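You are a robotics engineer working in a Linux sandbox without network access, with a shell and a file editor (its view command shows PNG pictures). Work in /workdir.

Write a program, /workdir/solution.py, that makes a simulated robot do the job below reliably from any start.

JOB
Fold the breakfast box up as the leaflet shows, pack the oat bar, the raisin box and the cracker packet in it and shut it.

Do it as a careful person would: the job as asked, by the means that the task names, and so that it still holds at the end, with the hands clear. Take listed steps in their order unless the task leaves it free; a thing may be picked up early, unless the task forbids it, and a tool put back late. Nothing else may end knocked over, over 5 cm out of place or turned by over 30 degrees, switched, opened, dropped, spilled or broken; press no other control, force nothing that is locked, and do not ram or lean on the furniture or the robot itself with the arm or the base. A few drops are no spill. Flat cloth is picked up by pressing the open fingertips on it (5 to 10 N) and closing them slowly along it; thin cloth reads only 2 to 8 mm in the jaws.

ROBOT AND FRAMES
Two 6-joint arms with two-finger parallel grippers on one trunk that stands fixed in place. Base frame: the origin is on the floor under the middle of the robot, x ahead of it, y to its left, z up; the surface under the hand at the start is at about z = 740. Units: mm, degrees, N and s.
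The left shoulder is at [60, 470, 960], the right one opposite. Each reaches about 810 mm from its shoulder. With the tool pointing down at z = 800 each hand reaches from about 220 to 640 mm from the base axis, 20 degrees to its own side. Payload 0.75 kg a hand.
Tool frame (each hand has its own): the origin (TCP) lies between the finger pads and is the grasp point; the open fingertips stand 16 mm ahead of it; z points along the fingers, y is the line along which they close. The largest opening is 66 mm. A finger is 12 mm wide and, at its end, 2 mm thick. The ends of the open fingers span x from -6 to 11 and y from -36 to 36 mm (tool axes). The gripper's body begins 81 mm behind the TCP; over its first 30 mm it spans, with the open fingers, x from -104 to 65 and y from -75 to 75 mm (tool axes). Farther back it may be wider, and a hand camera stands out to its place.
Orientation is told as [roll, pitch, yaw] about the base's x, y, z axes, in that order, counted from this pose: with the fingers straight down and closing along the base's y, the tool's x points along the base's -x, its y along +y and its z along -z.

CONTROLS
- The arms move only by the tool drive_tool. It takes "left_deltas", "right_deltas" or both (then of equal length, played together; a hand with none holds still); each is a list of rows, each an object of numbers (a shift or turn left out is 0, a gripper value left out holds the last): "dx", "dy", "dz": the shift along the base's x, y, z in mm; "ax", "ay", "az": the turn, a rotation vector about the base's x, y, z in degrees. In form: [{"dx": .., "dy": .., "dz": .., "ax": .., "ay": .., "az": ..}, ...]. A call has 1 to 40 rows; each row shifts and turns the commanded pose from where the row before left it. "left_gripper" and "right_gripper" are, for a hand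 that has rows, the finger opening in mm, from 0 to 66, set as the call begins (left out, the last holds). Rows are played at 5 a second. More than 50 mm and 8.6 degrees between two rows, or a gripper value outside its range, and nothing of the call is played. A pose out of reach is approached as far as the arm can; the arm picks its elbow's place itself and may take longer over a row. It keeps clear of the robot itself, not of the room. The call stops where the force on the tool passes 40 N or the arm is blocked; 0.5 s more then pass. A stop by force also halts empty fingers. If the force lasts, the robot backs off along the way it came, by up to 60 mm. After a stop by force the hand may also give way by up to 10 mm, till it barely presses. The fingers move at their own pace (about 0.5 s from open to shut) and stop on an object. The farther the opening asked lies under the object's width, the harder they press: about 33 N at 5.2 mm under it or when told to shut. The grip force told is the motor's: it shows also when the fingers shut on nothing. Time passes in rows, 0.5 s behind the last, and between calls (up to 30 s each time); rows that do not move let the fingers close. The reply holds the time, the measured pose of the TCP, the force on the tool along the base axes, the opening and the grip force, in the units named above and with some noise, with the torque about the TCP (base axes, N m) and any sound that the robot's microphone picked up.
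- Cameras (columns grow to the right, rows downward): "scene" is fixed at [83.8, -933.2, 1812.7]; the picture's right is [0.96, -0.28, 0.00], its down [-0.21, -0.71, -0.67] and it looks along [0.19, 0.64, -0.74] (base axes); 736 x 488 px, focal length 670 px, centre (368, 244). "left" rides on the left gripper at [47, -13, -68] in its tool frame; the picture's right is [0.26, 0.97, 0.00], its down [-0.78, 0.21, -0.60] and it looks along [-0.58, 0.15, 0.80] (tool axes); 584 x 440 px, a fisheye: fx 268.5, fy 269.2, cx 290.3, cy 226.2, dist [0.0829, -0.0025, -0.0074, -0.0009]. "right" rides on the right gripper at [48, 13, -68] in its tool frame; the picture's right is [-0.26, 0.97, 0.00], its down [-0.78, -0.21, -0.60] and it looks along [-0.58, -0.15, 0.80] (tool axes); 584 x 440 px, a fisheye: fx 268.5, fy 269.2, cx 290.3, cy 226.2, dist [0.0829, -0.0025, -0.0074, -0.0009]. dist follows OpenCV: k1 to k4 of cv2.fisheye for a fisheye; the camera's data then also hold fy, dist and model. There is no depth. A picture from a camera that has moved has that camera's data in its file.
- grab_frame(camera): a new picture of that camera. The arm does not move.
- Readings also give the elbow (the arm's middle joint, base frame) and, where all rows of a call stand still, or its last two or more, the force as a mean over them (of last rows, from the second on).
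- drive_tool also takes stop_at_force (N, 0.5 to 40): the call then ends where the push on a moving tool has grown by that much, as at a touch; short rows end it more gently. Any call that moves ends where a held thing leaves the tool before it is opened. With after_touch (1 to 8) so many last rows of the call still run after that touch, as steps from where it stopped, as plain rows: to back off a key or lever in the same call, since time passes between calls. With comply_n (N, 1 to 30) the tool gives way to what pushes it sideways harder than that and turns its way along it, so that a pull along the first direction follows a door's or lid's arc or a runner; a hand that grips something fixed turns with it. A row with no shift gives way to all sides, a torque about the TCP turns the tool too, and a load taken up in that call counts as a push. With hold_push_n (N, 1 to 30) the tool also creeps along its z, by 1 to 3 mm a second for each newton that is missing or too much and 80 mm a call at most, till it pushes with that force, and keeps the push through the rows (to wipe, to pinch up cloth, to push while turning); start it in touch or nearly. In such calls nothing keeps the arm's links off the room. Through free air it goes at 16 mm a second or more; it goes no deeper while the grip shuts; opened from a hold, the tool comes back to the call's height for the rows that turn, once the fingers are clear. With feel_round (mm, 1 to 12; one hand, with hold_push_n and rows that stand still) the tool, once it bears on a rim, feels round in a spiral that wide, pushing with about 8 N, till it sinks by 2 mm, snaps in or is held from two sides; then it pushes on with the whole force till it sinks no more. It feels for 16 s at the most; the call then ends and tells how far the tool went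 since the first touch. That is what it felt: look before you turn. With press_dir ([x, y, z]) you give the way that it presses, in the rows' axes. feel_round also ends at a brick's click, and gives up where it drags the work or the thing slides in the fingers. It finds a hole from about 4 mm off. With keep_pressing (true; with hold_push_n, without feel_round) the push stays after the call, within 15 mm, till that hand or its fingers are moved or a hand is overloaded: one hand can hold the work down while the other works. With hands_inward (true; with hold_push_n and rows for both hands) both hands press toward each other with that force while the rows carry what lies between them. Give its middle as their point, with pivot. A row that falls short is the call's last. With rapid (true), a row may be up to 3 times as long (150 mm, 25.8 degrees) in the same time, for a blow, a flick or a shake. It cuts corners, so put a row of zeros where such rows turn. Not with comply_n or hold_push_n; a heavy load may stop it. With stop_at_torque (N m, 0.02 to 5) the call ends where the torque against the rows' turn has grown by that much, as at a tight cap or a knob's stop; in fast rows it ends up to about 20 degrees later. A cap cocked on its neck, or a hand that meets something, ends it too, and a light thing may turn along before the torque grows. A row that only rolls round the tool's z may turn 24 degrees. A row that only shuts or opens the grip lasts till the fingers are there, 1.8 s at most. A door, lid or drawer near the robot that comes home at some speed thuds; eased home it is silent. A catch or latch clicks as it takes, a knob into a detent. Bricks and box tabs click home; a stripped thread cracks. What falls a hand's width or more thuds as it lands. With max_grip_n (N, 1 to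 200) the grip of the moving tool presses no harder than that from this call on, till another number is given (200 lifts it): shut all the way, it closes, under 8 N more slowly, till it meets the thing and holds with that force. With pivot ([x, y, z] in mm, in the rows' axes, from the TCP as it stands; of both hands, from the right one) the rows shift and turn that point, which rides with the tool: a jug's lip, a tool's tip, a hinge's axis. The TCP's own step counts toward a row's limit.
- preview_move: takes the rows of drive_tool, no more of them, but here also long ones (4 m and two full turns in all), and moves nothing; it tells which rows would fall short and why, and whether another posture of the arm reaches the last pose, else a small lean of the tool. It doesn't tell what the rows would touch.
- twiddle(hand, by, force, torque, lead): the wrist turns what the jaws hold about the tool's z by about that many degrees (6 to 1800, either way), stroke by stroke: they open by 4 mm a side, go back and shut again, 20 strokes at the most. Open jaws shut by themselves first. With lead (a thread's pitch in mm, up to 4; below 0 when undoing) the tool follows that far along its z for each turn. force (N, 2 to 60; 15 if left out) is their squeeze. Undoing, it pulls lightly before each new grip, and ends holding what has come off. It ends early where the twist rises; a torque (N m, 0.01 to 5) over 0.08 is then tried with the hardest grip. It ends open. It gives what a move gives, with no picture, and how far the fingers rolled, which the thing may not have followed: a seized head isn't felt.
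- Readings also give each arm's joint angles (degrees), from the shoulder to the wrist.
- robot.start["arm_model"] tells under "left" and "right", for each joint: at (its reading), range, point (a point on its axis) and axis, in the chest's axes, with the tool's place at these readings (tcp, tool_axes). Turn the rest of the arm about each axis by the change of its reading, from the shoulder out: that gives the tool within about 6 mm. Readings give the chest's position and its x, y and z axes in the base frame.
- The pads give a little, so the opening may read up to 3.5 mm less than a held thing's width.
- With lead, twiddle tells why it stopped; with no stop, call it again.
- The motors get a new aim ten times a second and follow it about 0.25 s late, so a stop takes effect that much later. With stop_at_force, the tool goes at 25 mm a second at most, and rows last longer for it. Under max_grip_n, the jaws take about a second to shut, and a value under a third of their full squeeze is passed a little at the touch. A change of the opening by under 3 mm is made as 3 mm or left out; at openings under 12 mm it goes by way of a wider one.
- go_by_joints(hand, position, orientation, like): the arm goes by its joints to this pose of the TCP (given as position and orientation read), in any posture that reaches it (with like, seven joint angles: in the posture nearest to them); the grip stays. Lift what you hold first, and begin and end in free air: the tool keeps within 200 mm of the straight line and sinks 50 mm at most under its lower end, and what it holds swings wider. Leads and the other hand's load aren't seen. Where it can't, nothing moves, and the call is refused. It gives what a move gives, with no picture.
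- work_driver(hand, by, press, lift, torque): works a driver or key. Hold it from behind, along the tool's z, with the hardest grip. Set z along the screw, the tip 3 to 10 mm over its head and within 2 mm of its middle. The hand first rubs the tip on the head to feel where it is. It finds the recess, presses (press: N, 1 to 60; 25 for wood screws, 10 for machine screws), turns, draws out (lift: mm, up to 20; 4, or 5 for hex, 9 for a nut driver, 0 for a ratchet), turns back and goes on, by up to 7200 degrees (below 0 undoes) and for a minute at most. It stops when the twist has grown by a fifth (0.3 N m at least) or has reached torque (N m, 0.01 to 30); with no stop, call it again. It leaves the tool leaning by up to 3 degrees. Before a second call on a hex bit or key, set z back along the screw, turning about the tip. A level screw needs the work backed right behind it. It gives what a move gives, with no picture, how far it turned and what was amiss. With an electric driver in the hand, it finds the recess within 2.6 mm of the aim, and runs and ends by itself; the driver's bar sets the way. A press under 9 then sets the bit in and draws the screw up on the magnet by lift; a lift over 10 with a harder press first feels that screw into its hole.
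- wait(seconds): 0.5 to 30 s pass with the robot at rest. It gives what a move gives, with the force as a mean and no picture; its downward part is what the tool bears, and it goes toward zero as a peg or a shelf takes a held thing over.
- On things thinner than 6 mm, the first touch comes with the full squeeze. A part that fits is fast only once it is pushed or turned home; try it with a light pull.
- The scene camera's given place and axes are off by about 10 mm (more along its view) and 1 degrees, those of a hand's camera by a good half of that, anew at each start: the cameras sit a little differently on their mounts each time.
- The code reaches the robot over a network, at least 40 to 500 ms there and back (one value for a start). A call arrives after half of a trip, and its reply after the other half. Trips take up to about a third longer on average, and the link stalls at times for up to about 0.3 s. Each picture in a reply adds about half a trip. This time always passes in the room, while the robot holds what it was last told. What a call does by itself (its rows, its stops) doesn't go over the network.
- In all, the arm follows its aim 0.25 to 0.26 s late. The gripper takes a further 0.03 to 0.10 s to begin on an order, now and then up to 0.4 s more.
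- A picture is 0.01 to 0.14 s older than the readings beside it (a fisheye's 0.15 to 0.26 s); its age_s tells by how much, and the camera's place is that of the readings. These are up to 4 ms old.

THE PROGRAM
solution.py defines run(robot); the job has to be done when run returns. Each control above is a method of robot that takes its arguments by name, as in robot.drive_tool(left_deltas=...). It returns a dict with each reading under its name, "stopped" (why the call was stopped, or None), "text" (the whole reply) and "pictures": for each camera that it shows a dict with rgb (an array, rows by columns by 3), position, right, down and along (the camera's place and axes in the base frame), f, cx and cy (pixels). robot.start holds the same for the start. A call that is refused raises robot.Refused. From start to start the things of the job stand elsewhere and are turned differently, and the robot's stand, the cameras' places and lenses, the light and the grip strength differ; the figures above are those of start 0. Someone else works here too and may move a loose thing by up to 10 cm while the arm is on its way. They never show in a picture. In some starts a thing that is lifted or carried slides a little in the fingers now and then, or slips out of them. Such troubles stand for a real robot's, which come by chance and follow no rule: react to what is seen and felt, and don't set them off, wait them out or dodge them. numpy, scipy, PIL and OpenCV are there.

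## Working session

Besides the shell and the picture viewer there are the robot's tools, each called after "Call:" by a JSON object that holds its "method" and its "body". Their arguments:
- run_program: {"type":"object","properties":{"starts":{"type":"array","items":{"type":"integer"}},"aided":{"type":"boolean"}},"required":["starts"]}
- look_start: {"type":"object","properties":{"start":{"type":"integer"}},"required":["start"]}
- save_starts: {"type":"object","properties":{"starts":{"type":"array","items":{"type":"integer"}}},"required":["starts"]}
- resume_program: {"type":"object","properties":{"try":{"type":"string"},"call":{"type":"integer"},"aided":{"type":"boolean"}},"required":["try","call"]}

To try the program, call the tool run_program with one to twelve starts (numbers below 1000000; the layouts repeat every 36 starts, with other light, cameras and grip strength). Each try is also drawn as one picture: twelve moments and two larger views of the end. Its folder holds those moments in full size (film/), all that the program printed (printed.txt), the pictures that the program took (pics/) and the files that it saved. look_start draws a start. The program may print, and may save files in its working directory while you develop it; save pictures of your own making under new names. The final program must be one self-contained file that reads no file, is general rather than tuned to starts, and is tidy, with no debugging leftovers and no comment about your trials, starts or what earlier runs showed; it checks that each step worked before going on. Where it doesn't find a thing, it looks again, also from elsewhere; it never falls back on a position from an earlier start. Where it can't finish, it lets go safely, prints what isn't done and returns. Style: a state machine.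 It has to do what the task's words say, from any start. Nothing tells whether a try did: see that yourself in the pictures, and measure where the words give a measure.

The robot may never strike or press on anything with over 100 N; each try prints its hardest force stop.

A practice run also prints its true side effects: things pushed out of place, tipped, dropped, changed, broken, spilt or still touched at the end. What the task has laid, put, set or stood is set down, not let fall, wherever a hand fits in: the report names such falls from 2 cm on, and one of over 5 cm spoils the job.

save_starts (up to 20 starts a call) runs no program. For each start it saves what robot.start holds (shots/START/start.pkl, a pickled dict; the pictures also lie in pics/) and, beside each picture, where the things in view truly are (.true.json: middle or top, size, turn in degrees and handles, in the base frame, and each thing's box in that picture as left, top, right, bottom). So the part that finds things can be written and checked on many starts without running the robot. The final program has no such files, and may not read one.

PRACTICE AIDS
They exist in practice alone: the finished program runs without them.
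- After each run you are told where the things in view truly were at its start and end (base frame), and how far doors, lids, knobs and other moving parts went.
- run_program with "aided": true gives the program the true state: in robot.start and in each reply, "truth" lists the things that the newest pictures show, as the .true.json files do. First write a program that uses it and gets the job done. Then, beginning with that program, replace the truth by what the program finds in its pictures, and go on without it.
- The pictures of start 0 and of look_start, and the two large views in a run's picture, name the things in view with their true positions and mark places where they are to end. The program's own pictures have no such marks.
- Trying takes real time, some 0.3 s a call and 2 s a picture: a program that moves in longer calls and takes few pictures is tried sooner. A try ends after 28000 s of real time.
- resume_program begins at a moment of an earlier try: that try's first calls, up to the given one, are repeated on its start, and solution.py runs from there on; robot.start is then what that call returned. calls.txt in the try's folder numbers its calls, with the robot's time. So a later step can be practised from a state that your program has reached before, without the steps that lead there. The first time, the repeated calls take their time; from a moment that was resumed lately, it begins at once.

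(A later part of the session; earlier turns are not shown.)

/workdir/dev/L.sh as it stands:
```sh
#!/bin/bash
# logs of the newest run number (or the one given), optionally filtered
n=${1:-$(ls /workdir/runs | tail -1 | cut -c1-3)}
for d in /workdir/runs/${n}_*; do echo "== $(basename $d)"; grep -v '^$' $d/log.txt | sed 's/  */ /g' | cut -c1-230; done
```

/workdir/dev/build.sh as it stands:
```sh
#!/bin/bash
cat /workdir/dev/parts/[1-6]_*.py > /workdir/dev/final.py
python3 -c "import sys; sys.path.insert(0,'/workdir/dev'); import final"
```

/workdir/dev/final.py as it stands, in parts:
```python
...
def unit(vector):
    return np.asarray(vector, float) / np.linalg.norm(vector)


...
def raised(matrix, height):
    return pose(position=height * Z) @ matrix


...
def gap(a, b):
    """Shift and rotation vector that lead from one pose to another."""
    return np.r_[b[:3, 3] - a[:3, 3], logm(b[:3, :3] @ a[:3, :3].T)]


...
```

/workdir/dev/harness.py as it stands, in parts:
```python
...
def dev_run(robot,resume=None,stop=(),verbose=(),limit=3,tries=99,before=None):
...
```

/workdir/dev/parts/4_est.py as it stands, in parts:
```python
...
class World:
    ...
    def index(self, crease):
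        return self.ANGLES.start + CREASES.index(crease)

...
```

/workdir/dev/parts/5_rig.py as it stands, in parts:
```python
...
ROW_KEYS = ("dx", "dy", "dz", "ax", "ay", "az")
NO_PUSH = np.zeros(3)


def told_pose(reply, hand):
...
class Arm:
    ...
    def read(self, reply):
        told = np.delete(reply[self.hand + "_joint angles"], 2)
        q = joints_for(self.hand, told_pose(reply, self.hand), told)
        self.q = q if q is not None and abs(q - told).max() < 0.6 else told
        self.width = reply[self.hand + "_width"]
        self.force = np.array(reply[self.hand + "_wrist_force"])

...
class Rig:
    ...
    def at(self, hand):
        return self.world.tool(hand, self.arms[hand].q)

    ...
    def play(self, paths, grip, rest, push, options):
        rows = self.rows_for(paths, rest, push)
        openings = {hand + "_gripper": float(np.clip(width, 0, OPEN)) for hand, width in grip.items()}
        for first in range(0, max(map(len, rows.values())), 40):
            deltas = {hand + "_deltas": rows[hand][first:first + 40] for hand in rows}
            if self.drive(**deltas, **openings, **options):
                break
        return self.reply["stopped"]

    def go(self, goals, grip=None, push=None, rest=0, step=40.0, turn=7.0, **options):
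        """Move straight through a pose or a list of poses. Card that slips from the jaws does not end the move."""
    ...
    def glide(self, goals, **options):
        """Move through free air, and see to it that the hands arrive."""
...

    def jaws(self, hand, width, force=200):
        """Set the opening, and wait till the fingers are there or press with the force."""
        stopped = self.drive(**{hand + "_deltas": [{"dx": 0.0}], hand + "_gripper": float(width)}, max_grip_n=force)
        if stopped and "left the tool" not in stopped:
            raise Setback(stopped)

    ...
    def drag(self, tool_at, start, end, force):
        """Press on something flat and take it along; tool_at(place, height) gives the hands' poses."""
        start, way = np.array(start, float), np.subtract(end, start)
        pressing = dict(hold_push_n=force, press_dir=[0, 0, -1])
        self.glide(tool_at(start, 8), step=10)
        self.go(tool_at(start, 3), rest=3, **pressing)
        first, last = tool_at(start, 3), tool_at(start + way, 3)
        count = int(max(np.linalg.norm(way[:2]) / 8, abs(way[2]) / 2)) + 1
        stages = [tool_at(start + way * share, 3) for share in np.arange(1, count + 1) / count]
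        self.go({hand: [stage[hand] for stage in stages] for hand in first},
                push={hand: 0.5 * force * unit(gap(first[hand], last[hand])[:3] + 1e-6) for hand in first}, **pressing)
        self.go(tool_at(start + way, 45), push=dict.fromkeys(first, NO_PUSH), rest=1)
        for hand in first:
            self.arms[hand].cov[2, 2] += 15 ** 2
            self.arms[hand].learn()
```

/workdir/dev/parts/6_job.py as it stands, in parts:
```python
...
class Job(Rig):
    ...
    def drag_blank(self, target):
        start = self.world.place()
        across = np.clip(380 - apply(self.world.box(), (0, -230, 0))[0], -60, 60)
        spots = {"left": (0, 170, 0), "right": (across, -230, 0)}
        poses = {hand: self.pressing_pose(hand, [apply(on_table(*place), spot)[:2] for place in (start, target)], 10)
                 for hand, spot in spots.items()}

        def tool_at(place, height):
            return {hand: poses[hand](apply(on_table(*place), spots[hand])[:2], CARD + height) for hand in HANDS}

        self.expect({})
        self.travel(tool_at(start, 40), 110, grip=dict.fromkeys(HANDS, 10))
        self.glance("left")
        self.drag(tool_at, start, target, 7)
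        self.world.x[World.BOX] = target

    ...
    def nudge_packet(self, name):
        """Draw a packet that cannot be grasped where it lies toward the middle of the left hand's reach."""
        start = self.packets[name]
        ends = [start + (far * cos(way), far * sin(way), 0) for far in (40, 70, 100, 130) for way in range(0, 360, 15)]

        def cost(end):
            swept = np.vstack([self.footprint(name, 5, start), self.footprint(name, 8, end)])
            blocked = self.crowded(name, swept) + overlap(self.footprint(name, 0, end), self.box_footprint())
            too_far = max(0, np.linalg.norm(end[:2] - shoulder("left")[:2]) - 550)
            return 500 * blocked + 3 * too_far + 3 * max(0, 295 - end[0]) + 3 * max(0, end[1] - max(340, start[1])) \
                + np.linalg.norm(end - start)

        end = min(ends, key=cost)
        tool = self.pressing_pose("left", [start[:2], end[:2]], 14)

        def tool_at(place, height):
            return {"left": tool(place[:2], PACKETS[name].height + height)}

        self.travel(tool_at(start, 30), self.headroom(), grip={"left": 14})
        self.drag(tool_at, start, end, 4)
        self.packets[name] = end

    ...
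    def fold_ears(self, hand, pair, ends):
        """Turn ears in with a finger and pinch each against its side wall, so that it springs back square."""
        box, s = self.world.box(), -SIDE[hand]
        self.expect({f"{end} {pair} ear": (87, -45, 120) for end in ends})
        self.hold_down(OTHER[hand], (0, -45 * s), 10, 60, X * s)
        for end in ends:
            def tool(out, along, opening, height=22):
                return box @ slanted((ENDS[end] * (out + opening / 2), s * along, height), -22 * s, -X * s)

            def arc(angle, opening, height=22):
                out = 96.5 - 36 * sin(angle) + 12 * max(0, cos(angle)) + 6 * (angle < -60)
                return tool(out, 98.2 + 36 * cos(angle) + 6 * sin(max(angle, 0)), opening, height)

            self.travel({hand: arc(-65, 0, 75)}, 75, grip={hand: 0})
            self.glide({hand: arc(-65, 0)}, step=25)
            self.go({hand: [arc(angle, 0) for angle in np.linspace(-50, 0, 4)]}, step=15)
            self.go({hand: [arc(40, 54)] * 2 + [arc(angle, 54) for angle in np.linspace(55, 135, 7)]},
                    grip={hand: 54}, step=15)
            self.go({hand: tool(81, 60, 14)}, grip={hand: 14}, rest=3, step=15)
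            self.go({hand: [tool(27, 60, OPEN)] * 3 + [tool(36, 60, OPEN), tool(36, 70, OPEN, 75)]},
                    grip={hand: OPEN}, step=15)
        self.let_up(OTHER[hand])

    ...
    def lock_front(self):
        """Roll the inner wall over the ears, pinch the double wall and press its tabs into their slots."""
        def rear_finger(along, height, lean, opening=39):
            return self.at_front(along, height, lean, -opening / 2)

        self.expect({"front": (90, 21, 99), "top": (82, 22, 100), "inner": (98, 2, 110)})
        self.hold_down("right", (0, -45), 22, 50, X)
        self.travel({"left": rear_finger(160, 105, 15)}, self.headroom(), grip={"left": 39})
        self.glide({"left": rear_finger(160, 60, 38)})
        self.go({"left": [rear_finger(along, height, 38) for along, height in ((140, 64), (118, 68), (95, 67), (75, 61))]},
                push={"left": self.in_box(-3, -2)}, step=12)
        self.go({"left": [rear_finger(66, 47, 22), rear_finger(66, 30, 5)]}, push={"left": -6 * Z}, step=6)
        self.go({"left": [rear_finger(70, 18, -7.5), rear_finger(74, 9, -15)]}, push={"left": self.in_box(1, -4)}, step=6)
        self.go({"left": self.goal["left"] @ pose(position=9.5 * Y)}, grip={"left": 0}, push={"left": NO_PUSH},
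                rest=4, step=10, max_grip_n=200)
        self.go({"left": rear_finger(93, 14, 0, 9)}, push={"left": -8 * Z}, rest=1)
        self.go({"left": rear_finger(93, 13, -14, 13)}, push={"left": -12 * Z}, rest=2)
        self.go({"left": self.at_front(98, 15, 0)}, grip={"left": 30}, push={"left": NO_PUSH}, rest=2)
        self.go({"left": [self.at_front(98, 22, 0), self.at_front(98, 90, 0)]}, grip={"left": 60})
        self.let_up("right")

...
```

```bash
cd /workdir; dev/L.sh
```

```text
== 071_start1
FIND_BOX 0
MAKE_ROOM 12
 packets 14 oat [373 454 2.0]e[-1.0 9.8 0.4] cra [487 204 76]e[3.9 5.3 -2.5]
 packets 16 oat [374 453 3.0]e[-0.4 8.9 0.9] cra [486 204 80]e[3.5 4.8 1.5]
 packets 18 cra [491 200 267]e[8.0 1.3 8.3]
 packets 20 oat [373 455 3.0]e[-1.2 11.1 1.5] cra [485 205 80]e[2.3 6.1 0.9]
 packets 22 oat [374 452 2.0]e[-0.4 8.0 0.2] rai [283 338 232]e[-1.1 3.8 -0.1]
 packets 24 cra [493 203 260]e[10.3 4.2 0.5]
 > move_packet cracker packet
 packets 27 cra [484 203 81]e[1.3 4.3 2.1]
PRINT Setback at moving the packets aside: the cracker packet is not in the fingers
 > let_go
MAKE_ROOM 34
 packets 36 cra [552 175 88]e[2.4 6.1 0.3]
 > move_packet cracker packet
 packets 39 oat [365 458 1.0]e[-9.1 14.1 -1.4] cra [548 174 88]e[-1.8 5.0 -0.3]
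 packets 48 cra [389 343 -0.0]e[-0.7 7.4 -0.4] rai [275 344 54]e[-8.5 9.9 2.1]
MAKE_ROOM 48
LAY_OUT 48
 blank 51 t89 [299 -39 -21] err [2.5 3.4 0.3] 170/175
 > drag_blank
 STOP 56 stopped in row 13 (right hand): the force on the tool passed its limit at 40 N (the readings are from after the stop); the commanded pose is now the m
PRINT Setback at laying the blank out: stopped in row 13 (right hand): the force on the tool passed its limit at 40 N (the readings are from after the stop); the commanded pose is now the measured one
 > let_go
LAY_OUT 60
 blank 64 t114 [340 -46 -18.8] err [2.6 3.4 0.3] 116/118
 > drag_blank
LAY_OUT 70
 blank 73 t132 [374 -55 -10.8] err [1.9 3.4 0.2] 141/141
 > drag_blank
LAY_OUT 79
 blank 82 t150 [384 -57 -7.9] err [1.5 4.0 0.0] 155/156
 > drag_blank
LAY_OUT 88
 blank 91 t167 [387 -56 -6.2] err [1.6 4.2 0.1] 154/154
 > drag_blank
LAY_OUT 97
 blank 100 t183 [390 -56 -4.9] err [1.6 4.0 -0.0] 162/162
 > drag_blank
LAY_OUT 106
 blank 109 t200 [392 -55 -3.8] err [1.6 4.3 0.1] 155/155
SIDE_WALLS 124
 survey 127 t236 [390 -54 -3.6] err [-0.0 5.1 0.2] 325/327
 > nip right near side
SIDE_WALLS 135
 survey 138 t254 [390 -55 -3.4] err [-0.4 5.2 0.3] 307/312 ns 10/(11.4)
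 > sweep near side
SIDE_WALLS 165
 survey 168 t291 [394 -51 -3.2] err [-0.5 5.2 0.2] 311/325 ns 91/(90.2) nfe -41/-39.6 nbe -37/-39.7
 > move_box
SIDE_WALLS 175
 survey 178 t312 [376 -54 -0.5] err [-0.3 5.2 0.3] 310/320 nbe -36/-39.6
 > nip right far side
SIDE_WALLS 187
 survey 190 t333 [362 -57 -2.1] err [-0.3 5.5 0.1] 279/288 nbe -36/-39.5 fs 14/(14.7)
 > move_box
SIDE_WALLS 197
 survey 200 t353 [376 -54 -0.6] err [-0.2 5.4 0.2] 306/318 nbe -36/-39.5
 > sweep far side
SIDE_WALLS 230
 survey 233 t391 [373 -54 -2.0] err [-0.4 5.5 0.2] 305/330 nbe -35/-39.5 fs 90/(89.8) ffe -39/-38.6 fbe -37/-38.6
EARS 233
 > fold_ears right back ['near', 'far']
 STOP 242 stopped in row 3 (right hand): the force on the tool passed its limit at 40 N (the readings are from after the stop); the commanded pose is now the me
PRINT Setback at the ears: stopped in row 3 (right hand): the force on the tool passed its limit at 40 N (the readings are from after the stop); the commanded pose is now the measured one
 > let_go
EARS 246
 survey 249 t430 [417 -21 2.0] err [-0.6 5.9 0.2] 376/401 nbe 86/7.2 fbe -37/(-38.6)
 > move_box
EARS 256
 survey 259 t451 [393 -37 1.5] err [-0.4 6.1 0.2] 324/346 nbe 86/7.1
 > move_box
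EARS 266
 survey 269 t472 [384 -43 0.4] err [0.1 5.9 0.2] 312/326 nbe 86/7.1
 > fold_ears right back ['far']
EARS 280
 survey 283 t509 [383 -42 0.5] err [-0.1 5.7 0.3] 286/297 nbe 86/7.0 fbe 86/88.0
 > fold_ears left front ['near', 'far']
EARS 300
 survey 303 t560 [381 -44 0.6] err [-0.1 5.4 0.3] 261/278 nfe 88/87.7 nbe 86/6.9 ffe 92/86.5
END 303 t 560.8
== 071_start5
FIND_BOX 0
MAKE_ROOM 12
 packets 14 oat [392 141 195]e[0.6 0.6 -0.2] cra [455 250 249]e[7.4 -0.7 -6.0]
 packets 16 oat [391 140 195]e[-0.2 0.3 -0.4] cra [457 250 248]e[8.7 -0.9 -7.2]
 packets 18
 packets 20 oat [387 148 15.0]e[-4.4 7.7 -0.4] cra [453 250 249]e[5.4 -1.2 -5.8] rai [549 120 276]e[2.8 0.5 0.5]
 packets 22 cra [446 252 73]e[-2.0 0.6 -1.6]
 > move_packet cracker packet
 packets 25 cra [447 248 75]e[-1.1 -3.0 -0.1]
 packets 34 cra [359 343 360]e[-0.2 0.2 -0.2]
MAKE_ROOM 34
 packets 36 oat [390 139 195]e[-1.3 -1.1 0.1] cra [359 350 359]e[-0.1 6.7 -0.7] rai [551 118 271]e[4.7 -1.0 -3.8]
 > move_packet oat bar
 packets 39 oat [389 137 194]e[-2.0 -3.1 -0.5] cra [356 352 361]e[-2.9 8.5 1.4]
 STOP 43 stopped in row 7 (left hand): the held thing left the tool; the commanded pose is now the measured one
 packets 52
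 packets 54 oat [432 201 190]e[2.4 2.3 -0.5] cra [359 349 359]e[0.3 5.5 -0.8]
MAKE_ROOM 54
 packets 56 oat [428 205 11.0]e[-2.4 5.9 -0.2] cra [358 347 362]e[-0.6 4.2 2.5] rai [550 116 277]e[4.0 -3.2 2.0]
 > move_packet oat bar
 packets 59 oat [428 203 11.0]e[-2.5 3.5 0.0] cra [357 345 -0.0]e[-2.2 2.3 -0.4]
 packets 68 oat [477 359 0.0]e[-0.5 4.6 0.2]
MAKE_ROOM 68
 packets 70 rai [547 116 277]e[0.7 -3.2 1.5]
 > move_packet raisin box
 packets 73 rai [543 116 -83]e[-3.0 -3.3 1.8]
 packets 82 rai [588 353 360]e[-2.2 -3.1 0.5]
MAKE_ROOM 82
LAY_OUT 82
 blank 85 t146 [333 -155 14.8] err [-3.8 0.6 -0.1] 244/248
 > drag_blank
LAY_OUT 91
 blank 94 t167 [393 -78 2.6] err [-3.8 1.0 -0.2] 161/165
 > drag_blank
LAY_OUT 100
 blank 103 t185 [400 -64 1.0] err [-3.7 0.6 -0.3] 160/164
SIDE_WALLS 118
 survey 121 t224 [403 -63 1.0] err [-1.0 2.0 -0.2] 318/323
 > nip right near side
SIDE_WALLS 129
 survey 132 t244 [402 -62 1.1] err [-0.5 2.6 -0.2] 314/317 ns 4/(5.4)
 > nip right near side
SIDE_WALLS 140
 survey 143 t264 [405 -61 0.8] err [-0.6 2.3 -0.2] 309/318 ns 14/(17.0)
 > sweep near side
SIDE_WALLS 171
 survey 174 t305 [408 -59 1.3] err [-0.5 2.7 -0.3] 312/321 ns 94/(92.2) nfe -43/-41.0 nbe -39/-41.1
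 > move_box
SIDE_WALLS 181
 survey 184 t328 [379 -47 1.1] err [-0.6 2.9 -0.3] 313/325
 > nip right far side
SIDE_WALLS 193
 survey 196 t350 [377 -50 0.6] err [-0.2 2.7 -0.2] 307/317 fs 2/(3.3)
 > nip right far side
SIDE_WALLS 205
 survey 208 t372 [366 -55 -0.8] err [0.2 3.2 -0.1] 289/302 fs 12/(13.3)
 > move_box
SIDE_WALLS 215
 survey 218 t395 [375 -51 0.0] err [0.2 3.0 -0.2] 305/318
 > sweep far side
SIDE_WALLS 248
 survey 251 t437 [372 -51 -1.5] err [0.4 3.2 -0.1] 306/336 fs 92/(90.7) ffe -39/-38.8 fbe -37/-38.9
EARS 251
 > move_box
EARS 258
 survey 261 t459 [379 -47 0.1] err [0.5 3.3 -0.2] 309/345
 > fold_ears right back ['near', 'far']
EARS 278
 survey 281 t514 [402 -32 5.0] err [0.6 3.5 -0.2] 337/371 nbe -4/-4.3 fbe -37/-39.2
 > move_box
EARS 288
 survey 291 t537 [384 -44 1.0] err [0.2 3.5 -0.2] 303/335
 > fold_ears right back ['near', 'far']
EARS 308
 survey 311 t591 [408 -29 5.1] err [0.8 3.7 -0.2] 346/381 nbe -4/-4.4 fbe -36/-37.9
 > move_box
EARS 318
 survey 321 t614 [390 -41 1.3] err [0.9 3.6 -0.2] 312/348
 > fold_ears right back ['near', 'far']
EARS 338
 survey 341 t668 [417 -24 7.2] err [0.9 3.7 -0.2] 357/387 nbe -4/-4.3 fbe -35/-37.8
 > let_go
PRINT Gave up (back ears: 6 tries). Not done: the ears, the front wall, moving the tray, the back wall, the lid's wings, the lid's flap, packing, shutting the lid.
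END 345 t 674.9
```

```bash
cd /workdir; grep -n "def " dev/job.py | head -60; awk '/def ear/,/def front/' dev/job.py | head -70; cat > solution.py <<'E'
import sys; sys.path.insert(0,'/workdir/dev')
from harness import *
def run(robot): dev_run(robot,resume='071_start5/step_261.pkl',stop=('front_wall',),verbose=('fold_ears','hold_down'),tries=2)
E
ls runs/071_start5/step*
```

```text
4:def crease(name,station=0.):
9:    def sync(s):
19:    def st(s,tag,*names,hands=HANDS):
25:    def joints(s,h,T):
30:    def margin(s,h,Ts):
35:    def route(s,h,T,height):
42:    def travel(s,goals,height=110,grip={},**kw):
45:    def park(s,h):
47:    def seat(s,h,T,w,z):
51:    def jaws(s,h,w,**kw):
56:    def press(s,h,force,tries=2):
62:    def nip(s,h,name,station,length,sign,inside=8.,roll=36,squeeze=18,lean=0):
65:        def R(z,a,w): return E@frame([-inside,0,z+s.dz[h]+5*sd(lean)],side+[sd(a),0,-cd(a)],sign*np.array([cd(a),0,sd(a)]),-sign*w/2)
75:    def holder(s,h,u,v,z,lean=30,closing=X):
78:    def sweep(s,h,name,station,length,sign,top,hold,lean=12):
81:        def P(r,z,a=5): return E@frame([r,0,z+s.dz[h]+1],side+[-sd(a),0,-cd(a)],sign*X,sign*30)
85:        def tip(a):
88:        def N(a): return {h:(4.5+max(0,a-130)/4)*E[:3,:3]@[-sd(a),0,cd(a)]}
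94:    def doubt(s,h,z=15):
96:    def drag(s,x,y,yaw,spots={'left':(0,125),'right':(0,-230)}):
98:        def P(h,c,z): return s.seat(h,frame(apply(on_table(*c),np.r_[spots[h],0]),[0,SIDE[h]*(0.4 if h=='left' else 0),-1],Y),10,z)
109:    def place(s,x,y,yaw,tol=8):
114:    def hold(s,h,u,v,z,lean=10,w=60):
117:    def ears(s,h,kind,top=168,r=44,hv=45,poke=False):
119:        def P(tag,a,z=24):
132:                def Q(u,v,z=26): return B@frame([k*u-3,f*v,z],[0,-f*sd(25),-cd(25)],Y)
138:    def poke(s,h,v):
141:            def P(u,z): return B@frame([k*u,v,z],[0,-f*sd(30),-cd(30)],Y)
145:    def FP(s,v,z,lean,w,finger,u=0,side=0):
147:    def curl(s):
155:    def lift(s):
163:    def rollover(s):
174:    def break_top(s,short=-1):
176:        def arc(a,r): return 101.6+r*cd(a),1.5+r*sd(a)
182:        def C(a,l): return P(*(np.array(arc(a,48.1))+short*np.array([sd(l),cd(l)])),l,0,0)
190:    def ears2(s,h,kind,hv=45,z=22):
192:        def P(k,u,v,w,z=z): return B@frame([k*(u+w/2),f*v,z+s.dz[h]],[0,-f*sd(22),-cd(22)],X*SIDE[h])
193:        def A(k,a,w,z=z,r=36): return P(k,96.5-r*sd(a)+12*max(0,cd(a))+(6 if a<-60 else 0),98.2+r*cd(a)+6*sd(max(a,0)),w,z)
205:    def top2(s,R=68):
207:        def arc(a,r): return 101.6+r*cd(a),1.5+r*sd(a)
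217:    def inner2(s):
232:    def inner3(s,lean=-15):
248:    def heard(s): return ' '.join(l for l in s.r['text'].split('\n') if l.startswith('heard'))
249:    def gov(s,*a,**kw):
252:    def nip2(s,h,name,station,L,sign,lean=0,roll=40,squeeze=17):
254:        def edge(a): return np.array([L*cd(a)+1.5*sd(a),L*sd(a)-1.5-1.5*cd(a)])
257:        def R(z,a,w): return E@frame([-d,0,z+s.dz[h]+5*sd(lean)],side+[sd(a),0,-cd(a)],sign*np.array([cd(a),0,sd(a)]),-sign*w/2)
265:        def width(l):
272:    def flap(s,h,name,station,L,sign,lean=0):
276:    def crimp(s,h,name,station,L,sign,lean=0,roll=42,top=160,dmax=40):
278:        def edge(a): return np.array([L*cd(a)+1.5*sd(a),L*sd(a)-1.5-1.5*cd(a)])
281:        def R(z,a,w): return E@frame([-d,0,z+s.dz[h]+5*sd(lean)],side+[sd(a),0,-cd(a)],sign*np.array([cd(a),0,sd(a)]),-sign*w/2)
286:        def span(th,a): return (edge(th)+[d,0])@[cd(a),sd(a)]
302:    def crimp2(s,h,name,station,L,sign,lean=0,roll=42,squeeze=16,d=19):
305:        def R(z,a,w): return E@frame([-d,0,z+s.dz[h]+5*sd(lean)],side+[sd(a),0,-cd(a)],sign*np.array([cd(a),0,sd(a)]),-sign*w/2)
306:        def st(t): s.st(t,name,hands=[h])
325:    def tips(s,tag,h,E,sign,name):
329:    def nip3(s,h,name,station,L,sign,d=19,lean=0,squeeze=12,rolls=(6,13,21),deep=False,verbose=False,F=24):
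332:        def R(z,a,w): return E@frame([-d,0,z+s.dz[h]+5*sd(lean)],side+[sd(a),0,-cd(a)],sign*np.array([cd(a),0,sd(a)]),-sign*w/2)
333:        def st(t,force=False):
    def ears(s,h,kind,top=168,r=44,hv=45,poke=False):
        o=OTHER[h]; B=s.sync(); f=-SIDE[h]
        def P(tag,a,z=24):
            k=1 if tag=='+' else -1
            u=97.5-r*sd(a)+1.5*cd(a)+8*np.clip((90-a)/25,-1,1)
            return B@frame([k*u,f*(98.2+r*cd(a)+2+1.5*sd(a)),z],[0,-f*sd(25),-cd(25)],Y)
        s.travel({o:s.hold(o,0,-f*hv,30),h:P('-',-65,70)},grip={h:0,o:60})
        s.go({o:s.hold(o,0,-f*hv,12)},rest=1,step=15,free=True)
        s.go({o:s.hold(o,0,-f*hv,3)},push={o:-12*Z},step=6); s.st('hold')
        for tag in '-+':
            n=kind+tag; k=1 if tag=='+' else -1
            s.go({h:[P(tag,-65,70),P(tag,-65)]},rest=1,step=25,free=True); s.st('start',n,hands=[h])
            s.go({h:[P(tag,a) for a in np.linspace(-50,top,22)]},step=12); s.st('top',n,'side'+tag,hands=[h])
            s.go({h:[P(tag,a) for a in np.linspace(top,60,6)]},step=20)
            if poke:
                def Q(u,v,z=26): return B@frame([k*u-3,f*v,z],[0,-f*sd(25),-cd(25)],Y)
                s.go({h:[Q(132,122),Q(132,82),Q(105,82)]},step=15); s.st('poke',n,'side'+tag,hands=[h])
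                s.go({h:[Q(125,82),Q(125,82,70)]},step=20)
            else: s.go({h:P(tag,60,70)})
            s.st('free',n,'side'+tag,hands=[h])
        s.go({o:s.hold(o,0,-f*hv,40)},push={o:0*Z})
    def poke(s,h,v):
        B=s.world.box(); f=-SIDE[h]
        for k,tag in ((-1,'-'),(1,'+')):
            def P(u,z): return B@frame([k*u,v,z],[0,-f*sd(30),-cd(30)],Y)
            s.go({h:[P(130,75),P(130,30)]},grip={h:0},step=25,free=True,rest=1)
            s.go({h:[P(104,30)]},step=8,push={h:-k*4*B[:3,0]}); s.st('poke','side'+tag,hands=[h])
            s.go({h:[P(130,30),P(130,75)]},step=15,push={h:0*Z}); s.st('poked','side'+tag,hands=[h])
    def FP(s,v,z,lean,w,finger,u=0,side=0):
        return s.world.box()@frame([u,v,z+s.dz['left']],[np.tan(np.radians(side)),-sd(lean),-cd(lean)],[0,cd(lean),-sd(lean)],finger*w/2)
    def curl(s):
        h,o='left','right'; B=s.sync(); N=('front','top','inner'); P=s.FP
        s.travel({o:s.hold(o,0,-65,30),h:P(215,45,5,40,1)},grip={h:40,o:60})
        s.go({o:s.hold(o,0,-65,12),h:P(212,12,5,40,1)},rest=1,step=15,free=True)
        s.go({o:s.hold(o,0,-65,3),h:P(206,2,5,40,1)},push={o:-13*Z},step=6); s.st('hold',*N)
        for part,push in (([(197,12,8),(186,24,11),(170,33,14)],(-7,2)),([(150,34,18),(132,30,20)],(-4,0)),([(123,20,20),(121,13,20)],(0,-4))):
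            s.go({h:[P(v,z,a,40,1) for v,z,a in part]},step=8,push={h:B[:3,:3]@np.r_[0,push]}); s.st('arc',*N,'side+',hands=[h])
        s.go({h:[P(135,30,20,40,1),P(160,45,20,40,1),P(170,70,10,40,1)]},step=15,push={h:0*Z}); s.st('free',*N,hands=[h])
    def lift(s):
        h,o='left','right'; B=s.world.box(); N=('front','top','inner'); P=s.FP
        s.go({h:[P(153,65,0,0,0),P(155,14,0,0,0)]},step=20,rest=1,free=True)
        s.jaws(h,0,max_grip_n=200); s.st('pinch',*N,hands=[h])
        s.go({h:[P(101.6+54*cd(a)-a/20,14+54*sd(a),-a/5,0,0) for a in range(10,61,10)]},step=10,push={h:4*Z}); s.st('lifted',*N,hands=[h])
        s.go({h:[P(101.6+54*cd(a)-4,14+54*sd(a),-20,0,0) for a in (45,30)]},step=10,push={h:0*Z})
        s.jaws(h,66)
        s.go({h:[P(150,55,0,0,0)]}); s.st('free',*N,hands=[h])
    def rollover(s):
        h,o='left','right'; B=s.world.box(); N=('front','top','inner','side+','side-','fear+'); P=s.FP
        s.go({h:[P(170,45,20,66,1),P(162,12,30,66,1)]},step=15,rest=1,free=True)
        s.go({h:[P(145,15,30,66,1),P(134,21,30,66,1),P(125,30,32,66,1),P(115,37,36,66,1),P(102,41,40,66,1)]},step=8,push={h:-4*B[:3,1]}); s.st('up',*N,hands=[h])
        s.mark('up')
        for v,z,a,w,f in ((102,41,40,36,0),(113,37,35,36,0),(113,33,20,33,4),(108,29,8,27,6),(104,25,0,17,6),(102,22,0,0,4)):
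            s.go({h:P(v,z,a,max(w,9),1)},grip={h:w},rest=1,step=4,turn=8,push={h:-f*Z}); s.st('w%d'%w,*N,hands=[h])
        s.jaws(h,0); s.st('pinch',*N,hands=[h]); s.mark('pinched')
        s.go({h:[P(102,18,0,9,1)]},push={h:B[:3,:3]@[0,-3,-18]},rest=2); s.st('push',*N,hands=[h])
        s.go({h:[P(108,22,0,30,1)]},grip={h:30},push={h:0*Z},rest=2); s.st('open',*N,hands=[h])
        s.go({h:[P(125,22,0,60,1),P(125,90,0,60,1)]},grip={h:60}); s.st('free',*N,hands=[h])
    def break_top(s,short=-1):
        h,o='left','right'; B=s.sync(); N=('front','top','inner'); P=s.FP
        def arc(a,r): return 101.6+r*cd(a),1.5+r*sd(a)
        s.travel({o:s.hold(o,0,-65,30),h:P(212,40,40,40,1)},grip={h:40,o:60})
        s.go({o:s.hold(o,0,-65,12),h:P(210,12,40,40,1)},rest=1,step=15,free=True)
        s.go({o:s.hold(o,0,-65,3),h:P(204,1.5,40,40,1)},push={o:-13*Z},step=6); s.st('hold',*N)
        s.go({h:[P(v,z,40,40,1) for v,z in ((196,2),(186,6),(170,12),(153,19))]},step=8,push={h:B[:3,:3]@[0,-4,1]}); s.st('wedge',*N,hands=[h])
        s.go({h:[P(*arc(a,50),l,40,1) for a,l in ((30,38),(45,32),(60,22),(78,10))]},step=10,push={h:B[:3,:3]@[0,-3,0]}); s.st('up',*N,hands=[h])
        def C(a,l): return P(*(np.array(arc(a,48.1))+short*np.array([sd(l),cd(l)])),l,0,0)
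        s.go({h:C(80,10)},grip={h:12},rest=2,push={h:0*Z}); s.st('near',*N,hands=[h])
        s.jaws(h,0,max_grip_n=200); s.st('pinch',*N,hands=[h])
        for part in (((70,8),(55,2)),((40,-8),(25,-17),(10,-25))):
            s.go({h:[C(a,l) for a,l in part]},step=10,push={h:B[:3,:3]@[0,2,-5]}); s.st('fold',*N,hands=[h])
runs/071_start5/step_000.pkl
runs/071_start5/step_012.pkl
runs/071_start5/step_034.pkl
runs/071_start5/step_054.pkl
runs/071_start5/step_068.pkl
runs/071_start5/step_082.pkl
runs/071_start5/step_091.pkl
runs/071_start5/step_100.pkl
runs/071_start5/step_118.pkl
runs/071_start5/step_129.pkl
runs/071_start5/step_140.pkl
runs/071_start5/step_171.pkl
runs/071_start5/step_181.pkl
runs/071_start5/step_193.pkl
runs/071_start5/step_205.pkl
runs/071_start5/step_215.pkl
runs/071_start5/step_248.pkl
runs/071_start5/step_251.pkl
runs/071_start5/step_258.pkl
runs/071_start5/step_278.pkl
runs/071_start5/step_288.pkl
runs/071_start5/step_308.pkl
runs/071_start5/step_318.pkl
runs/071_start5/step_338.pkl
```

```bash
cd /workdir; sed -n 190,204p dev/job.py; sed -i 's/step_261/step_258/' solution.py
```

```text
    def ears2(s,h,kind,hv=45,z=22):
        o=OTHER[h]; B=s.sync(); f=-SIDE[h]
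        def P(k,u,v,w,z=z): return B@frame([k*(u+w/2),f*v,z+s.dz[h]],[0,-f*sd(22),-cd(22)],X*SIDE[h])
        def A(k,a,w,z=z,r=36): return P(k,96.5-r*sd(a)+12*max(0,cd(a))+(6 if a<-60 else 0),98.2+r*cd(a)+6*sd(max(a,0)),w,z)
        s.travel({o:s.hold(o,0,-f*hv,30),h:A(-1,-65,0,75)},grip={h:0,o:60})
        s.go({o:s.hold(o,0,-f*hv,12)},rest=1,step=15,free=True)
        s.go({o:s.hold(o,0,-f*hv,3)},push={o:-12*Z},step=6); s.st('hold')
        for k,tag in ((-1,'-'),(1,'+')):
            n=kind+tag; N=(n,'side'+tag)
            s.go({h:[A(k,-65,0,75),A(k,-65,0)]},grip={h:0},rest=1,step=25,free=True); s.st('start',*N,hands=[h])
            s.go({h:[A(k,a,0) for a in np.linspace(-50,0,4)]},step=15); s.st('0',*N,hands=[h])
            s.go({h:[A(k,40,54)]*2+[A(k,a,54) for a in np.linspace(55,135,7)]},grip={h:54},step=15); s.st('135',*N,hands=[h])
            s.go({h:[P(k,81,60,14)]},grip={h:14},rest=3,step=15); s.st('pinch',*N,hands=[h])
            s.go({h:[P(k,27,60,66)]*3+[P(k,36,60,66),P(k,36,70,66,75)]},grip={h:66},step=15); s.st('free',*N,hands=[h])
        s.go({o:s.hold(o,0,-f*hv,40)},push={o:0*Z})
```

Call:
{"method": "resume_program", "body": {"try": "runs/071_start5", "call": 258, "aided": true}}

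```text
start 5: the program ran to its end; ended at 522 s after 27 calls; force stops 0; side effects: none; picture: runs/072_start5/film.png
truly, at the start (base frame, mm): breakfast box middle [337.0, -155.0, 741.0], turned -165.0 degrees; oat bar middle [391.0, 140.0, 750.0], turned -165.0 degrees; breakfast box inside top [337.0, -157.0, 743.0], turned -165.0 degrees; raisin box middle [546.0, 119.0, 749.0], turned -85.0 degrees; cracker packet middle [448.0, 251.0, 750.0], turned -105.0 degrees; breakfast box inner wall middle [291.0, 19.0, 741.0], turned to 0.0 degrees (shut 90.0, open 0.0); breakfast box right side middle [220.0, -186.0, 741.0], turned to 0.0 degrees (shut 90.0, open 0.0); breakfast box wall top middle [297.0, -7.0, 741.0], turned to 0.0 degrees (shut 90.0, open 0.0); breakfast box front wall middle [304.0, -34.0, 741.0], turned to -0.0 degrees (shut 90.0, open 0.0); breakfast box back wall middle [369.0, -277.0, 741.0], turned to -0.0 degrees (shut 90.0, open 0.0); breakfast box left side middle [453.0, -124.0, 741.0], turned to 0.0 degrees (shut 90.0, open 0.0); breakfast box left front ear middle [420.0, -1.0, 741.0], turned to -0.0 degrees (shut 90.0, open 0.0); breakfast box right front ear middle [187.0, -63.0, 741.0], turned to -0.0 degrees (shut 90.0, open 0.0); breakfast box right back ear middle [252.0, -307.0, 741.0], turned to 0.0 degrees (shut 90.0, open 0.0); breakfast box left back ear middle [485.0, -245.0, 741.0], turned to 0.0 degrees (shut 90.0, open 0.0); breakfast box lid middle [400.0, -393.0, 741.0], turned to 0.0 degrees (shut 90.0, open 0.0)
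truly, at the end (base frame, mm): breakfast box middle [400.0, -35.0, 742.0], turned -175.0 degrees; oat bar middle [478.0, 354.0, 750.0], turned -180.0 degrees; breakfast box inside top [400.0, -37.0, 743.0], turned -175.0 degrees; raisin box middle [590.0, 356.0, 749.0], turned -1.0 degrees; cracker packet middle [359.0, 343.0, 750.0], turned 180.0 degrees; breakfast box right back ear middle [314.0, -169.0, 766.0], turned to -4.3 degrees (shut 90.0, open 0.0); breakfast box inner wall middle [384.0, 144.0, 742.0], turned to 0.0 degrees (shut 90.0, open 0.0); breakfast box lid middle [422.0, -281.0, 741.0], turned to 0.0 degrees (shut 90.0, open 0.0); breakfast box wall top middle [386.0, 117.0, 742.0], turned to -0.1 degrees (shut 90.0, open 0.0); breakfast box front wall middle [389.0, 90.0, 742.0], turned to 0.6 degrees (shut 90.0, open 0.0); breakfast box right lid wing middle [312.0, -294.0, 742.0], turned to 0.3 degrees (shut 90.0, open 0.0); breakfast box right front ear middle [275.0, 74.0, 766.0], turned to -40.6 degrees (shut 90.0, open 0.0); breakfast box back wall middle [411.0, -161.0, 742.0], turned to -0.0 degrees (shut 90.0, open 0.0); breakfast box left front ear middle [507.0, 95.0, 763.0], turned to -39.2 degrees (shut 90.0, open 0.0); breakfast box left back ear middle [527.0, -144.0, 763.0], turned to -39.1 degrees (shut 90.0, open 0.0); breakfast box lid flap middle [433.0, -396.0, 742.0], turned to 0.3 degrees (shut 90.0, open 0.0)
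truly, parts that move: breakfast box inner wall turns from 90 (shut) to 0 (open) degrees: 0 at the start, 0 to 0.2 on the way, 0 at the end; breakfast box right side turns from 90 (shut) to 0 (open) degrees: 0 at the start, 0 to 161.4 on the way, 92.3 at the end; breakfast box wall top turns from 90 (shut) to 0 (open) degrees: 0 at the start, -0.1 to 0 on the way, -0.1 at the end; breakfast box front wall turns from 90 (shut) to 0 (open) degrees: -0 at the start, -0 to 1.8 on the way, 0.6 at the end; breakfast box back wall turns from 90 (shut) to 0 (open) degrees: -0 at the start, -7.6 to 0.2 on the way, -0 at the end; breakfast box left side turns from 90 (shut) to 0 (open) degrees: 0 at the start, 0 to 160.9 on the way, 82.7 at the end; breakfast box left front ear turns from 90 (shut) to 0 (open) degrees: -0 at the start, -77.9 to 0.2 on the way, -39.2 at the end; breakfast box right front ear turns from 90 (shut) to 0 (open) degrees: -0 at the start, -78.9 to -0 on the way, -40.6 at the end
Gave up (back ears: 2 tries). Not done: the ears, the front wall, moving the tray, the back wall, the lid's wings, the lid's flap, packing, shutting the lid.
```

```bash
cd /workdir; dev/L.sh
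```

```text
== 072_start5
EARS 258
 survey 261 t459 [379 -47 0.1] err [0.4 3.1 -0.2] 304/341
 > fold_ears right back ['near', 'far']
 hold_down:5 262 l [1.6 46 74] e [1.5 0.9 2.7] F [1, -2, 3] w60 nbe=-40.9 fbe=-38.9 379.0 -50.0
 hold_down:7 264 l [1.1 46 13.5] e [1.1 0.9 0.6] F [0, 1, 2] w60 nbe=-40.9 fbe=-38.9 379.0 -50.0
 hold_down:8 265 l [-0.6 48 4.2] e [-0.6 2.8 0.3] F [0, 0, 20] w59 nbe=-40.9 fbe=-38.9 379.0 -50.0
 fold_ears:13 266 r [-141 -115 75] e [-0.3 -1.1 -0.1] F [2, 0, 2] w0 nbe=-40.9 fbe=-38.9 379.0 -50.0
 fold_ears:14 267 r [-141 -114 22] e [-0.8 -0.6 -0.1] F [2, 1, 2] w0 nbe=-39.3 fbe=-38.9 379.0 -50.0
 fold_ears:15 268 r [-111 -134 21] e [-2.3 -0.1 -1.2] F [-6, -4, 3] w0 nbe=0.3 fbe=-38.9 379.0 -50.0
 fold_ears:16 269 r [-96 -93 15.0] e [1.7 -15.8 -6.8] F [-10, -17, 8] w53 nbe=29.9 fbe=-38.9 403.0 -33.0
 fold_ears:18 270 r [-91 -60 20] e [-3.3 -0.2 -1.8] F [-5, -5, 3] w14 nbe=5.0 fbe=-38.9 404.0 -33.0
 fold_ears:19 271 r [-69 -71 72] e [-0.3 -0.5 -2.7] F [4, 5, -5] w66 nbe=-4.4 fbe=-38.9 406.0 -33.0
 fold_ears:13 272 r [140 -116 74] e [-0.4 -2.5 -0.6] F [-10, -5, 1] w0 nbe=-4.4 fbe=-38.8 406.0 -34.0
 fold_ears:14 273 r [141 -115 22] e [1.1 -1.2 0.1] F [0, 0, 4] w0 nbe=-4.4 fbe=-38.8 406.0 -34.0
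 fold_ears:15 274 r [108 -135 19.4] e [-0.2 -0.7 -2.6] F [11, 4, -5] w0 nbe=-4.4 fbe=-38.8 406.0 -34.0
 fold_ears:16 275 r [99 -81 23] e [0.5 -4.0 1.4] F [-13, -10, 6] w53 nbe=-4.4 fbe=-41.0 406.0 -34.0
 fold_ears:18 276 r [89 -58 23] e [0.5 1.7 1.3] F [-5, -4, 2] w14 nbe=-4.4 fbe=-39.2 406.0 -34.0
 fold_ears:19 277 r [68 -69 73] e [-1.1 0.9 -2.0] F [9, 5, -4] w66 nbe=-4.4 fbe=-39.2 406.0 -34.0
EARS 278
 survey 281 t516 [401 -32 4.9] err [0.6 3.3 -0.1] 342/376 nbe -4/-4.3 fbe -37/-39.1
 > let_go
PRINT Gave up (back ears: 2 tries). Not done: the ears, the front wall, moving the tray, the back wall, the lid's wings, the lid's flap, packing, shutting the lid.
END 285 t 522.3
```

```bash
cd /workdir; python3 - <<'E'
p='dev/parts/6_job.py'; s=open(p).read()
s=s.replace('''            self.go({hand: [arc(angle, 0) for angle in np.linspace(-50, 0, 4)]}, step=15)
            self.go({hand: [arc(40, 54)] * 2 + [arc(angle, 54) for angle in np.linspace(55, 135, 7)]},
                    grip={hand: 54}, step=15)
''','''            self.go({hand: [arc(angle, 0) for angle in np.linspace(-50, 0, 4)] + [arc(40, 54)]}, step=15)
            self.jaws(hand, 54)
            self.go({hand: [arc(angle, 54) for angle in np.linspace(55, 135, 7)]}, step=15)
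''')
s=s.replace('''                rest=4, step=10, max_grip_n=200)''','''                rest=4, step=10)''')
open(p,'w').write(s)
p='dev/parts/5_rig.py'; s=open(p).read()
s=s.replace('''        for first in range(0, max(map(len, rows.values())), 40):''','''        if grip:
            openings["max_grip_n"] = FULL_GRIP
        for first in range(0, max(map(len, rows.values())), 40):''')
s=s.replace("def jaws(self, hand, width, force=200):","def jaws(self, hand, width, force=FULL_GRIP):")
s=s.replace("NO_PUSH = np.zeros(3)\n","NO_PUSH = np.zeros(3)\nFULL_GRIP = 200\n")
open(p,'w').write(s)
E
bash dev/build.sh; cat > solution.py <<'E'
import sys; sys.path.insert(0,'/workdir/dev')
from harness import *
def run(robot): dev_run(robot,resume='071_start1/step_048.pkl',stop=('side_walls',),verbose=('drag_blank',),tries=3)
E
```

```text
(no output)
```

Call:
{"method": "resume_program", "body": {"try": "runs/071_start1", "call": 48, "aided": true}}

```text
start 1: the program ran to its end; ended at 160 s after 42 calls; force stops 1, the hardest at 40 N; side effects: none; picture: runs/073_start1/film.png
truly, at the start (base frame, mm): breakfast box middle [297.0, -42.0, 741.0], turned 159.0 degrees; oat bar middle [374.0, 444.0, 750.0], turned -178.0 degrees; breakfast box inside top [296.0, -44.0, 743.0], turned 159.0 degrees; raisin box middle [284.0, 334.0, 749.0], turned -128.0 degrees; cracker packet middle [483.0, 199.0, 750.0], turned -101.0 degrees; breakfast box left side middle [409.0, -86.0, 741.0], turned to 0.0 degrees (shut 90.0, open 0.0); breakfast box front wall middle [342.0, 75.0, 741.0], turned to -0.0 degrees (shut 90.0, open 0.0); breakfast box left front ear middle [455.0, 33.0, 741.0], turned to -0.0 degrees (shut 90.0, open 0.0); breakfast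 box wall top middle [352.0, 100.0, 741.0], turned to -0.0 degrees (shut 90.0, open 0.0); breakfast box inner wall middle [362.0, 126.0, 741.0], turned to 0.0 degrees (shut 90.0, open 0.0); breakfast box back wall middle [251.0, -160.0, 741.0], turned to -0.0 degrees (shut 90.0, open 0.0); breakfast box right side middle [184.0, 1.0, 741.0], turned to 0.0 degrees (shut 90.0, open 0.0); breakfast box left back ear middle [364.0, -203.0, 741.0], turned to 0.0 degrees (shut 90.0, open 0.0); breakfast box right front ear middle [231.0, 120.0, 741.0], turned to -0.0 degrees (shut 90.0, open 0.0); breakfast box right back ear middle [139.0, -115.0, 741.0], turned to 0.0 degrees (shut 90.0, open 0.0); breakfast box lid middle [208.0, -272.0, 741.0], turned to 0.0 degrees (shut 90.0, open 0.0)
truly, at the end (base frame, mm): breakfast box middle [375.0, -59.0, 742.0], turned 171.0 degrees; oat bar middle [374.0, 444.0, 750.0], turned -178.0 degrees; breakfast box inside top [375.0, -60.0, 743.0], turned 171.0 degrees; raisin box middle [284.0, 334.0, 749.0], turned -128.0 degrees; cracker packet middle [390.0, 336.0, 750.0], turned 180.0 degrees; breakfast box lid middle [335.0, -301.0, 742.0], turned to -0.0 degrees (shut 90.0, open 0.0); breakfast box right front ear middle [277.0, 87.0, 742.0], turned to 0.1 degrees (shut 90.0, open 0.0); breakfast box left lid wing middle [444.0, -323.0, 742.0], turned to -0.0 degrees (shut 90.0, open 0.0); breakfast box lid flap middle [316.0, -416.0, 742.0], turned to 0.4 degrees (shut 90.0, open 0.0); breakfast box front wall middle [396.0, 66.0, 742.0], turned to -0.0 degrees (shut 90.0, open 0.0); breakfast box wall top middle [400.0, 93.0, 742.0], turned to -0.1 degrees (shut 90.0, open 0.0); breakfast box inner wall middle [405.0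, 119.0, 742.0], turned to 0.1 degrees (shut 90.0, open 0.0); breakfast box right side middle [256.0, -39.0, 742.0], turned to 0.0 degrees (shut 90.0, open 0.0); breakfast box right lid wing middle [225.0, -287.0, 742.0], turned to 0.2 degrees (shut 90.0, open 0.0); breakfast box back wall middle [355.0, -183.0, 742.0], turned to 0.0 degrees (shut 90.0, open 0.0); breakfast box left back ear middle [473.0, -202.0, 742.0], turned to 0.0 degrees (shut 90.0, open 0.0)
truly, parts that move: breakfast box left side turns from 90 (shut) to 0 (open) degrees: 0 at the start, 0 to 0.1 on the way, 0.1 at the end; breakfast box front wall turns from 90 (shut) to 0 (open) degrees: -0 at the start, -0 to -0 on the way, -0 at the end; breakfast box left front ear turns from 90 (shut) to 0 (open) degrees: -0 at the start, -0 to -0 on the way, 0 at the end; breakfast box wall top turns from 90 (shut) to 0 (open) degrees: -0 at the start, -0.2 to -0 on the way, -0.1 at the end; breakfast box inner wall turns from 90 (shut) to 0 (open) degrees: 0 at the start, 0 to 0.3 on the way, 0.1 at the end; breakfast box back wall turns from 90 (shut) to 0 (open) degrees: -0 at the start, -0.1 to -0 on the way, 0 at the end; breakfast box right side turns from 90 (shut) to 0 (open) degrees: 0 at the start, 0 to 0 on the way, 0 at the end; breakfast box left back ear turns from 90 (shut) to 0 (open) degrees: 0 at the start, 0 to 0 on the way, 0 at the end
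Setback at laying the blank out: stopped in row 7 (right hand): the force on the tool passed its limit at 40 N (the readings are from after the stop); the commanded pose is now the measured one
Gave up (laying the blank out: 3 tries). Not done: laying the blank out, the side walls, the ears, the front wall, moving the tray, the back wall, the lid's wings, the lid's flap, packing, shutting the lid.
```

```bash
cd /workdir; dev/L.sh
```

```text
== 073_start1
LAY_OUT 48
 blank 51 t89 [300 -39 -21] err [3.2 3.3 0.4] 173/175
 > drag_blank
 drag_blank:11 52 l [-0.8 171 43] e [-0.8 0.9 0.1] F [1, 0, 3] w10 r [60 -231 42] e [0.3 -1.0 -0.7] F [1, 1, 3] w9 297.0 -42.0
 drag_blank:13 54 l [-0.4 170 10.7] e [-0.4 0.5 -0.3] F [0, -1, 3] w10 r [59 -232 10.5] e [-0.7 -2.4 -0.5] F [2, 3, 4] w9 297.0 -42.0
 drag_blank:13 55 l [0.3 170 5.7] e [0.3 0.2 -0.3] F [-5, 3, 16] w11 r [59 -233 2.2] e [-0.6 -2.5 -3.8] F [-1, -4, 20] w9 297.0 -42.0
 STOP 56 stopped in row 7 (right hand): the force on the tool passed its limit at 40 N (the readings are from after the stop); the commanded pose is now the me
PRINT Setback at laying the blank out: stopped in row 7 (right hand): the force on the tool passed its limit at 40 N (the readings are from after the stop); the commanded pose is now the measured one
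 > let_go
LAY_OUT 60
 blank 65 t114 [324 -43 -18.5] err [2.2 2.9 0.4] 119/121
 > drag_blank
 drag_blank:11 66 l [-0.0 171 45] e [-0.1 0.8 2.5] F [1, 0, 2] w10 r [56 -232 38] e [-3.8 -1.6 -4.6] F [1, 2, 4] w10 322.0 -46.0
 drag_blank:11 67 l [0.1 171 44] e [0.0 0.7 1.3] F [1, 0, 3] w10 r [55 -232 38] e [-4.3 -2.3 -5.4] F [-3, -3, 0] w10 322.0 -46.0
 drag_blank:11 68 l [-2.7 172 42] e [-2.6 2.1 -1.4] F [-7, 4, 2] w10 r [57 -235 39] e [-2.4 -4.7 -4.2] F [-2, -3, -3] w10 322.0 -46.0
 drag_blank:11 69 l [-2.7 172 42] e [-2.5 2.0 -1.4] F [-7, 4, 1] w10 r [58 -235 39] e [-2.0 -4.5 -3.9] F [-2, -1, -4] w10 322.0 -46.0
 drag_blank:13 71 l [-0.9 171 11.0] e [-0.8 1.2 -0.0] F [-1, 0, 3] w10 r [62 -229 14.3] e [1.8 1.1 3.4] F [0, 0, 3] w10 322.0 -46.0
 drag_blank:13 72 l [0.1 171 5.7] e [0.2 0.8 -0.3] F [-4, 3, 15] w10 r [62 -229 2.3] e [1.7 0.9 -3.7] F [-2, -2, 21] w10 322.0 -47.0
 drag_blank:13 73 l [25 170 5.8] e [3.3 -4.3 -0.2] F [-12, 4, 10] w11 r [211 -185 0.9] e [4.9 0.6 -5.0] F [-6, -6, 2] w10 360.0 -58.0
 drag_blank:13 74 l [23 174 40] e [1.6 -0.5 -8.1] F [3, -2, -5] w10 r [207 -189 37] e [1.7 -2.3 -11.4] F [-1, 0, -6] w10 360.0 -58.0
LAY_OUT 74
 blank 77 t136 [362 -54 -14.0] err [2.2 3.7 0.3] 117/117
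 > drag_blank
 drag_blank:11 78 l [-0.2 171 44] e [-0.3 1.5 0.5] F [1, -1, 3] w10 r [61 -230 45] e [0.5 0.2 1.6] F [2, 1, 4] w10 360.0 -58.0
 drag_blank:13 80 l [0.2 171 11.7] e [0.1 0.7 0.7] F [1, -2, 4] w10 r [61 -229 11.7] e [0.5 0.7 0.7] F [2, 2, 3] w10 360.0 -58.0
 drag_blank:13 81 l [-0.0 171 5.4] e [-0.1 1.0 -0.6] F [-3, 3, 15] w11 r [60 -230 2.4] e [0.3 0.1 -3.6] F [-4, -2, 22] w10 360.0 -58.0
 drag_blank:13 82 l [1.7 172 6.1] e [5.7 -1.3 0.2] F [0, 0, 9] w10 r [152 -197 2.3] e [0.8 3.2 -3.7] F [-9, -7, 5] w10 376.0 -60.0
 drag_blank:13 83 l [-5.4 175 31] e [-0.8 2.0 -17.0] F [1, 0, -6] w10 r [150 -201 39] e [-0.7 -0.8 -9.1] F [-1, -1, -6] w10 375.0 -59.0
LAY_OUT 83
 blank 86 t154 [377 -55 -9.3] err [1.8 3.9 0.1] 150/151
 > let_go
PRINT Gave up (laying the blank out: 3 tries). Not done: laying the blank out, the side walls, the ears, the front wall, moving the tray, the back wall, the lid's wings, the lid's flap, packing, shutting the lid.
END 90 t 159.5
```

```bash
cd /workdir; python3 - <<'E'
p='dev/parts/5_rig.py'; s=open(p).read()
a=s.index("        start, way = np.array(start, float), np.subtract(end, start)")
s=s[:a]+'''        first, last = tool_at(start, 0), tool_at(end, 0)
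        way = np.subtract(end, start)
        self.glide(tool_at(start, 8), step=10)
        self.go(first, push=dict.fromkeys(first, -force * Z), step=4, rest=1)
        levels = {hand: gap(first[hand], self.at(hand))[2] for hand in first}
        count = int(max(np.linalg.norm(way[:2]) / 8, abs(way[2]) / 1.5)) + 1
        stages = [tool_at(start + way * share, 0) for share in np.arange(1, count + 1) / count]
        self.go({hand: [raised(stage[hand], levels[hand]) for stage in stages] for hand in first}, rest=1,
                push={hand: force * (0.5 * unit(gap(first[hand], last[hand])[:3] + 1e-6) - Z) for hand in first})
        self.go(tool_at(end, 45), push=dict.fromkeys(first, NO_PUSH))


'''
open(p,'w').write(s)
p='dev/parts/6_job.py'; s=open(p).read()
s=s.replace("self.drag(tool_at, start, target, 7)","self.drag(tool_at, start, target, 13)").replace("self.drag(tool_at, start, end, 4)","self.drag(tool_at, start, end, 7)")
open(p,'w').write(s)
E
bash dev/build.sh
```

```text
(no output)
```

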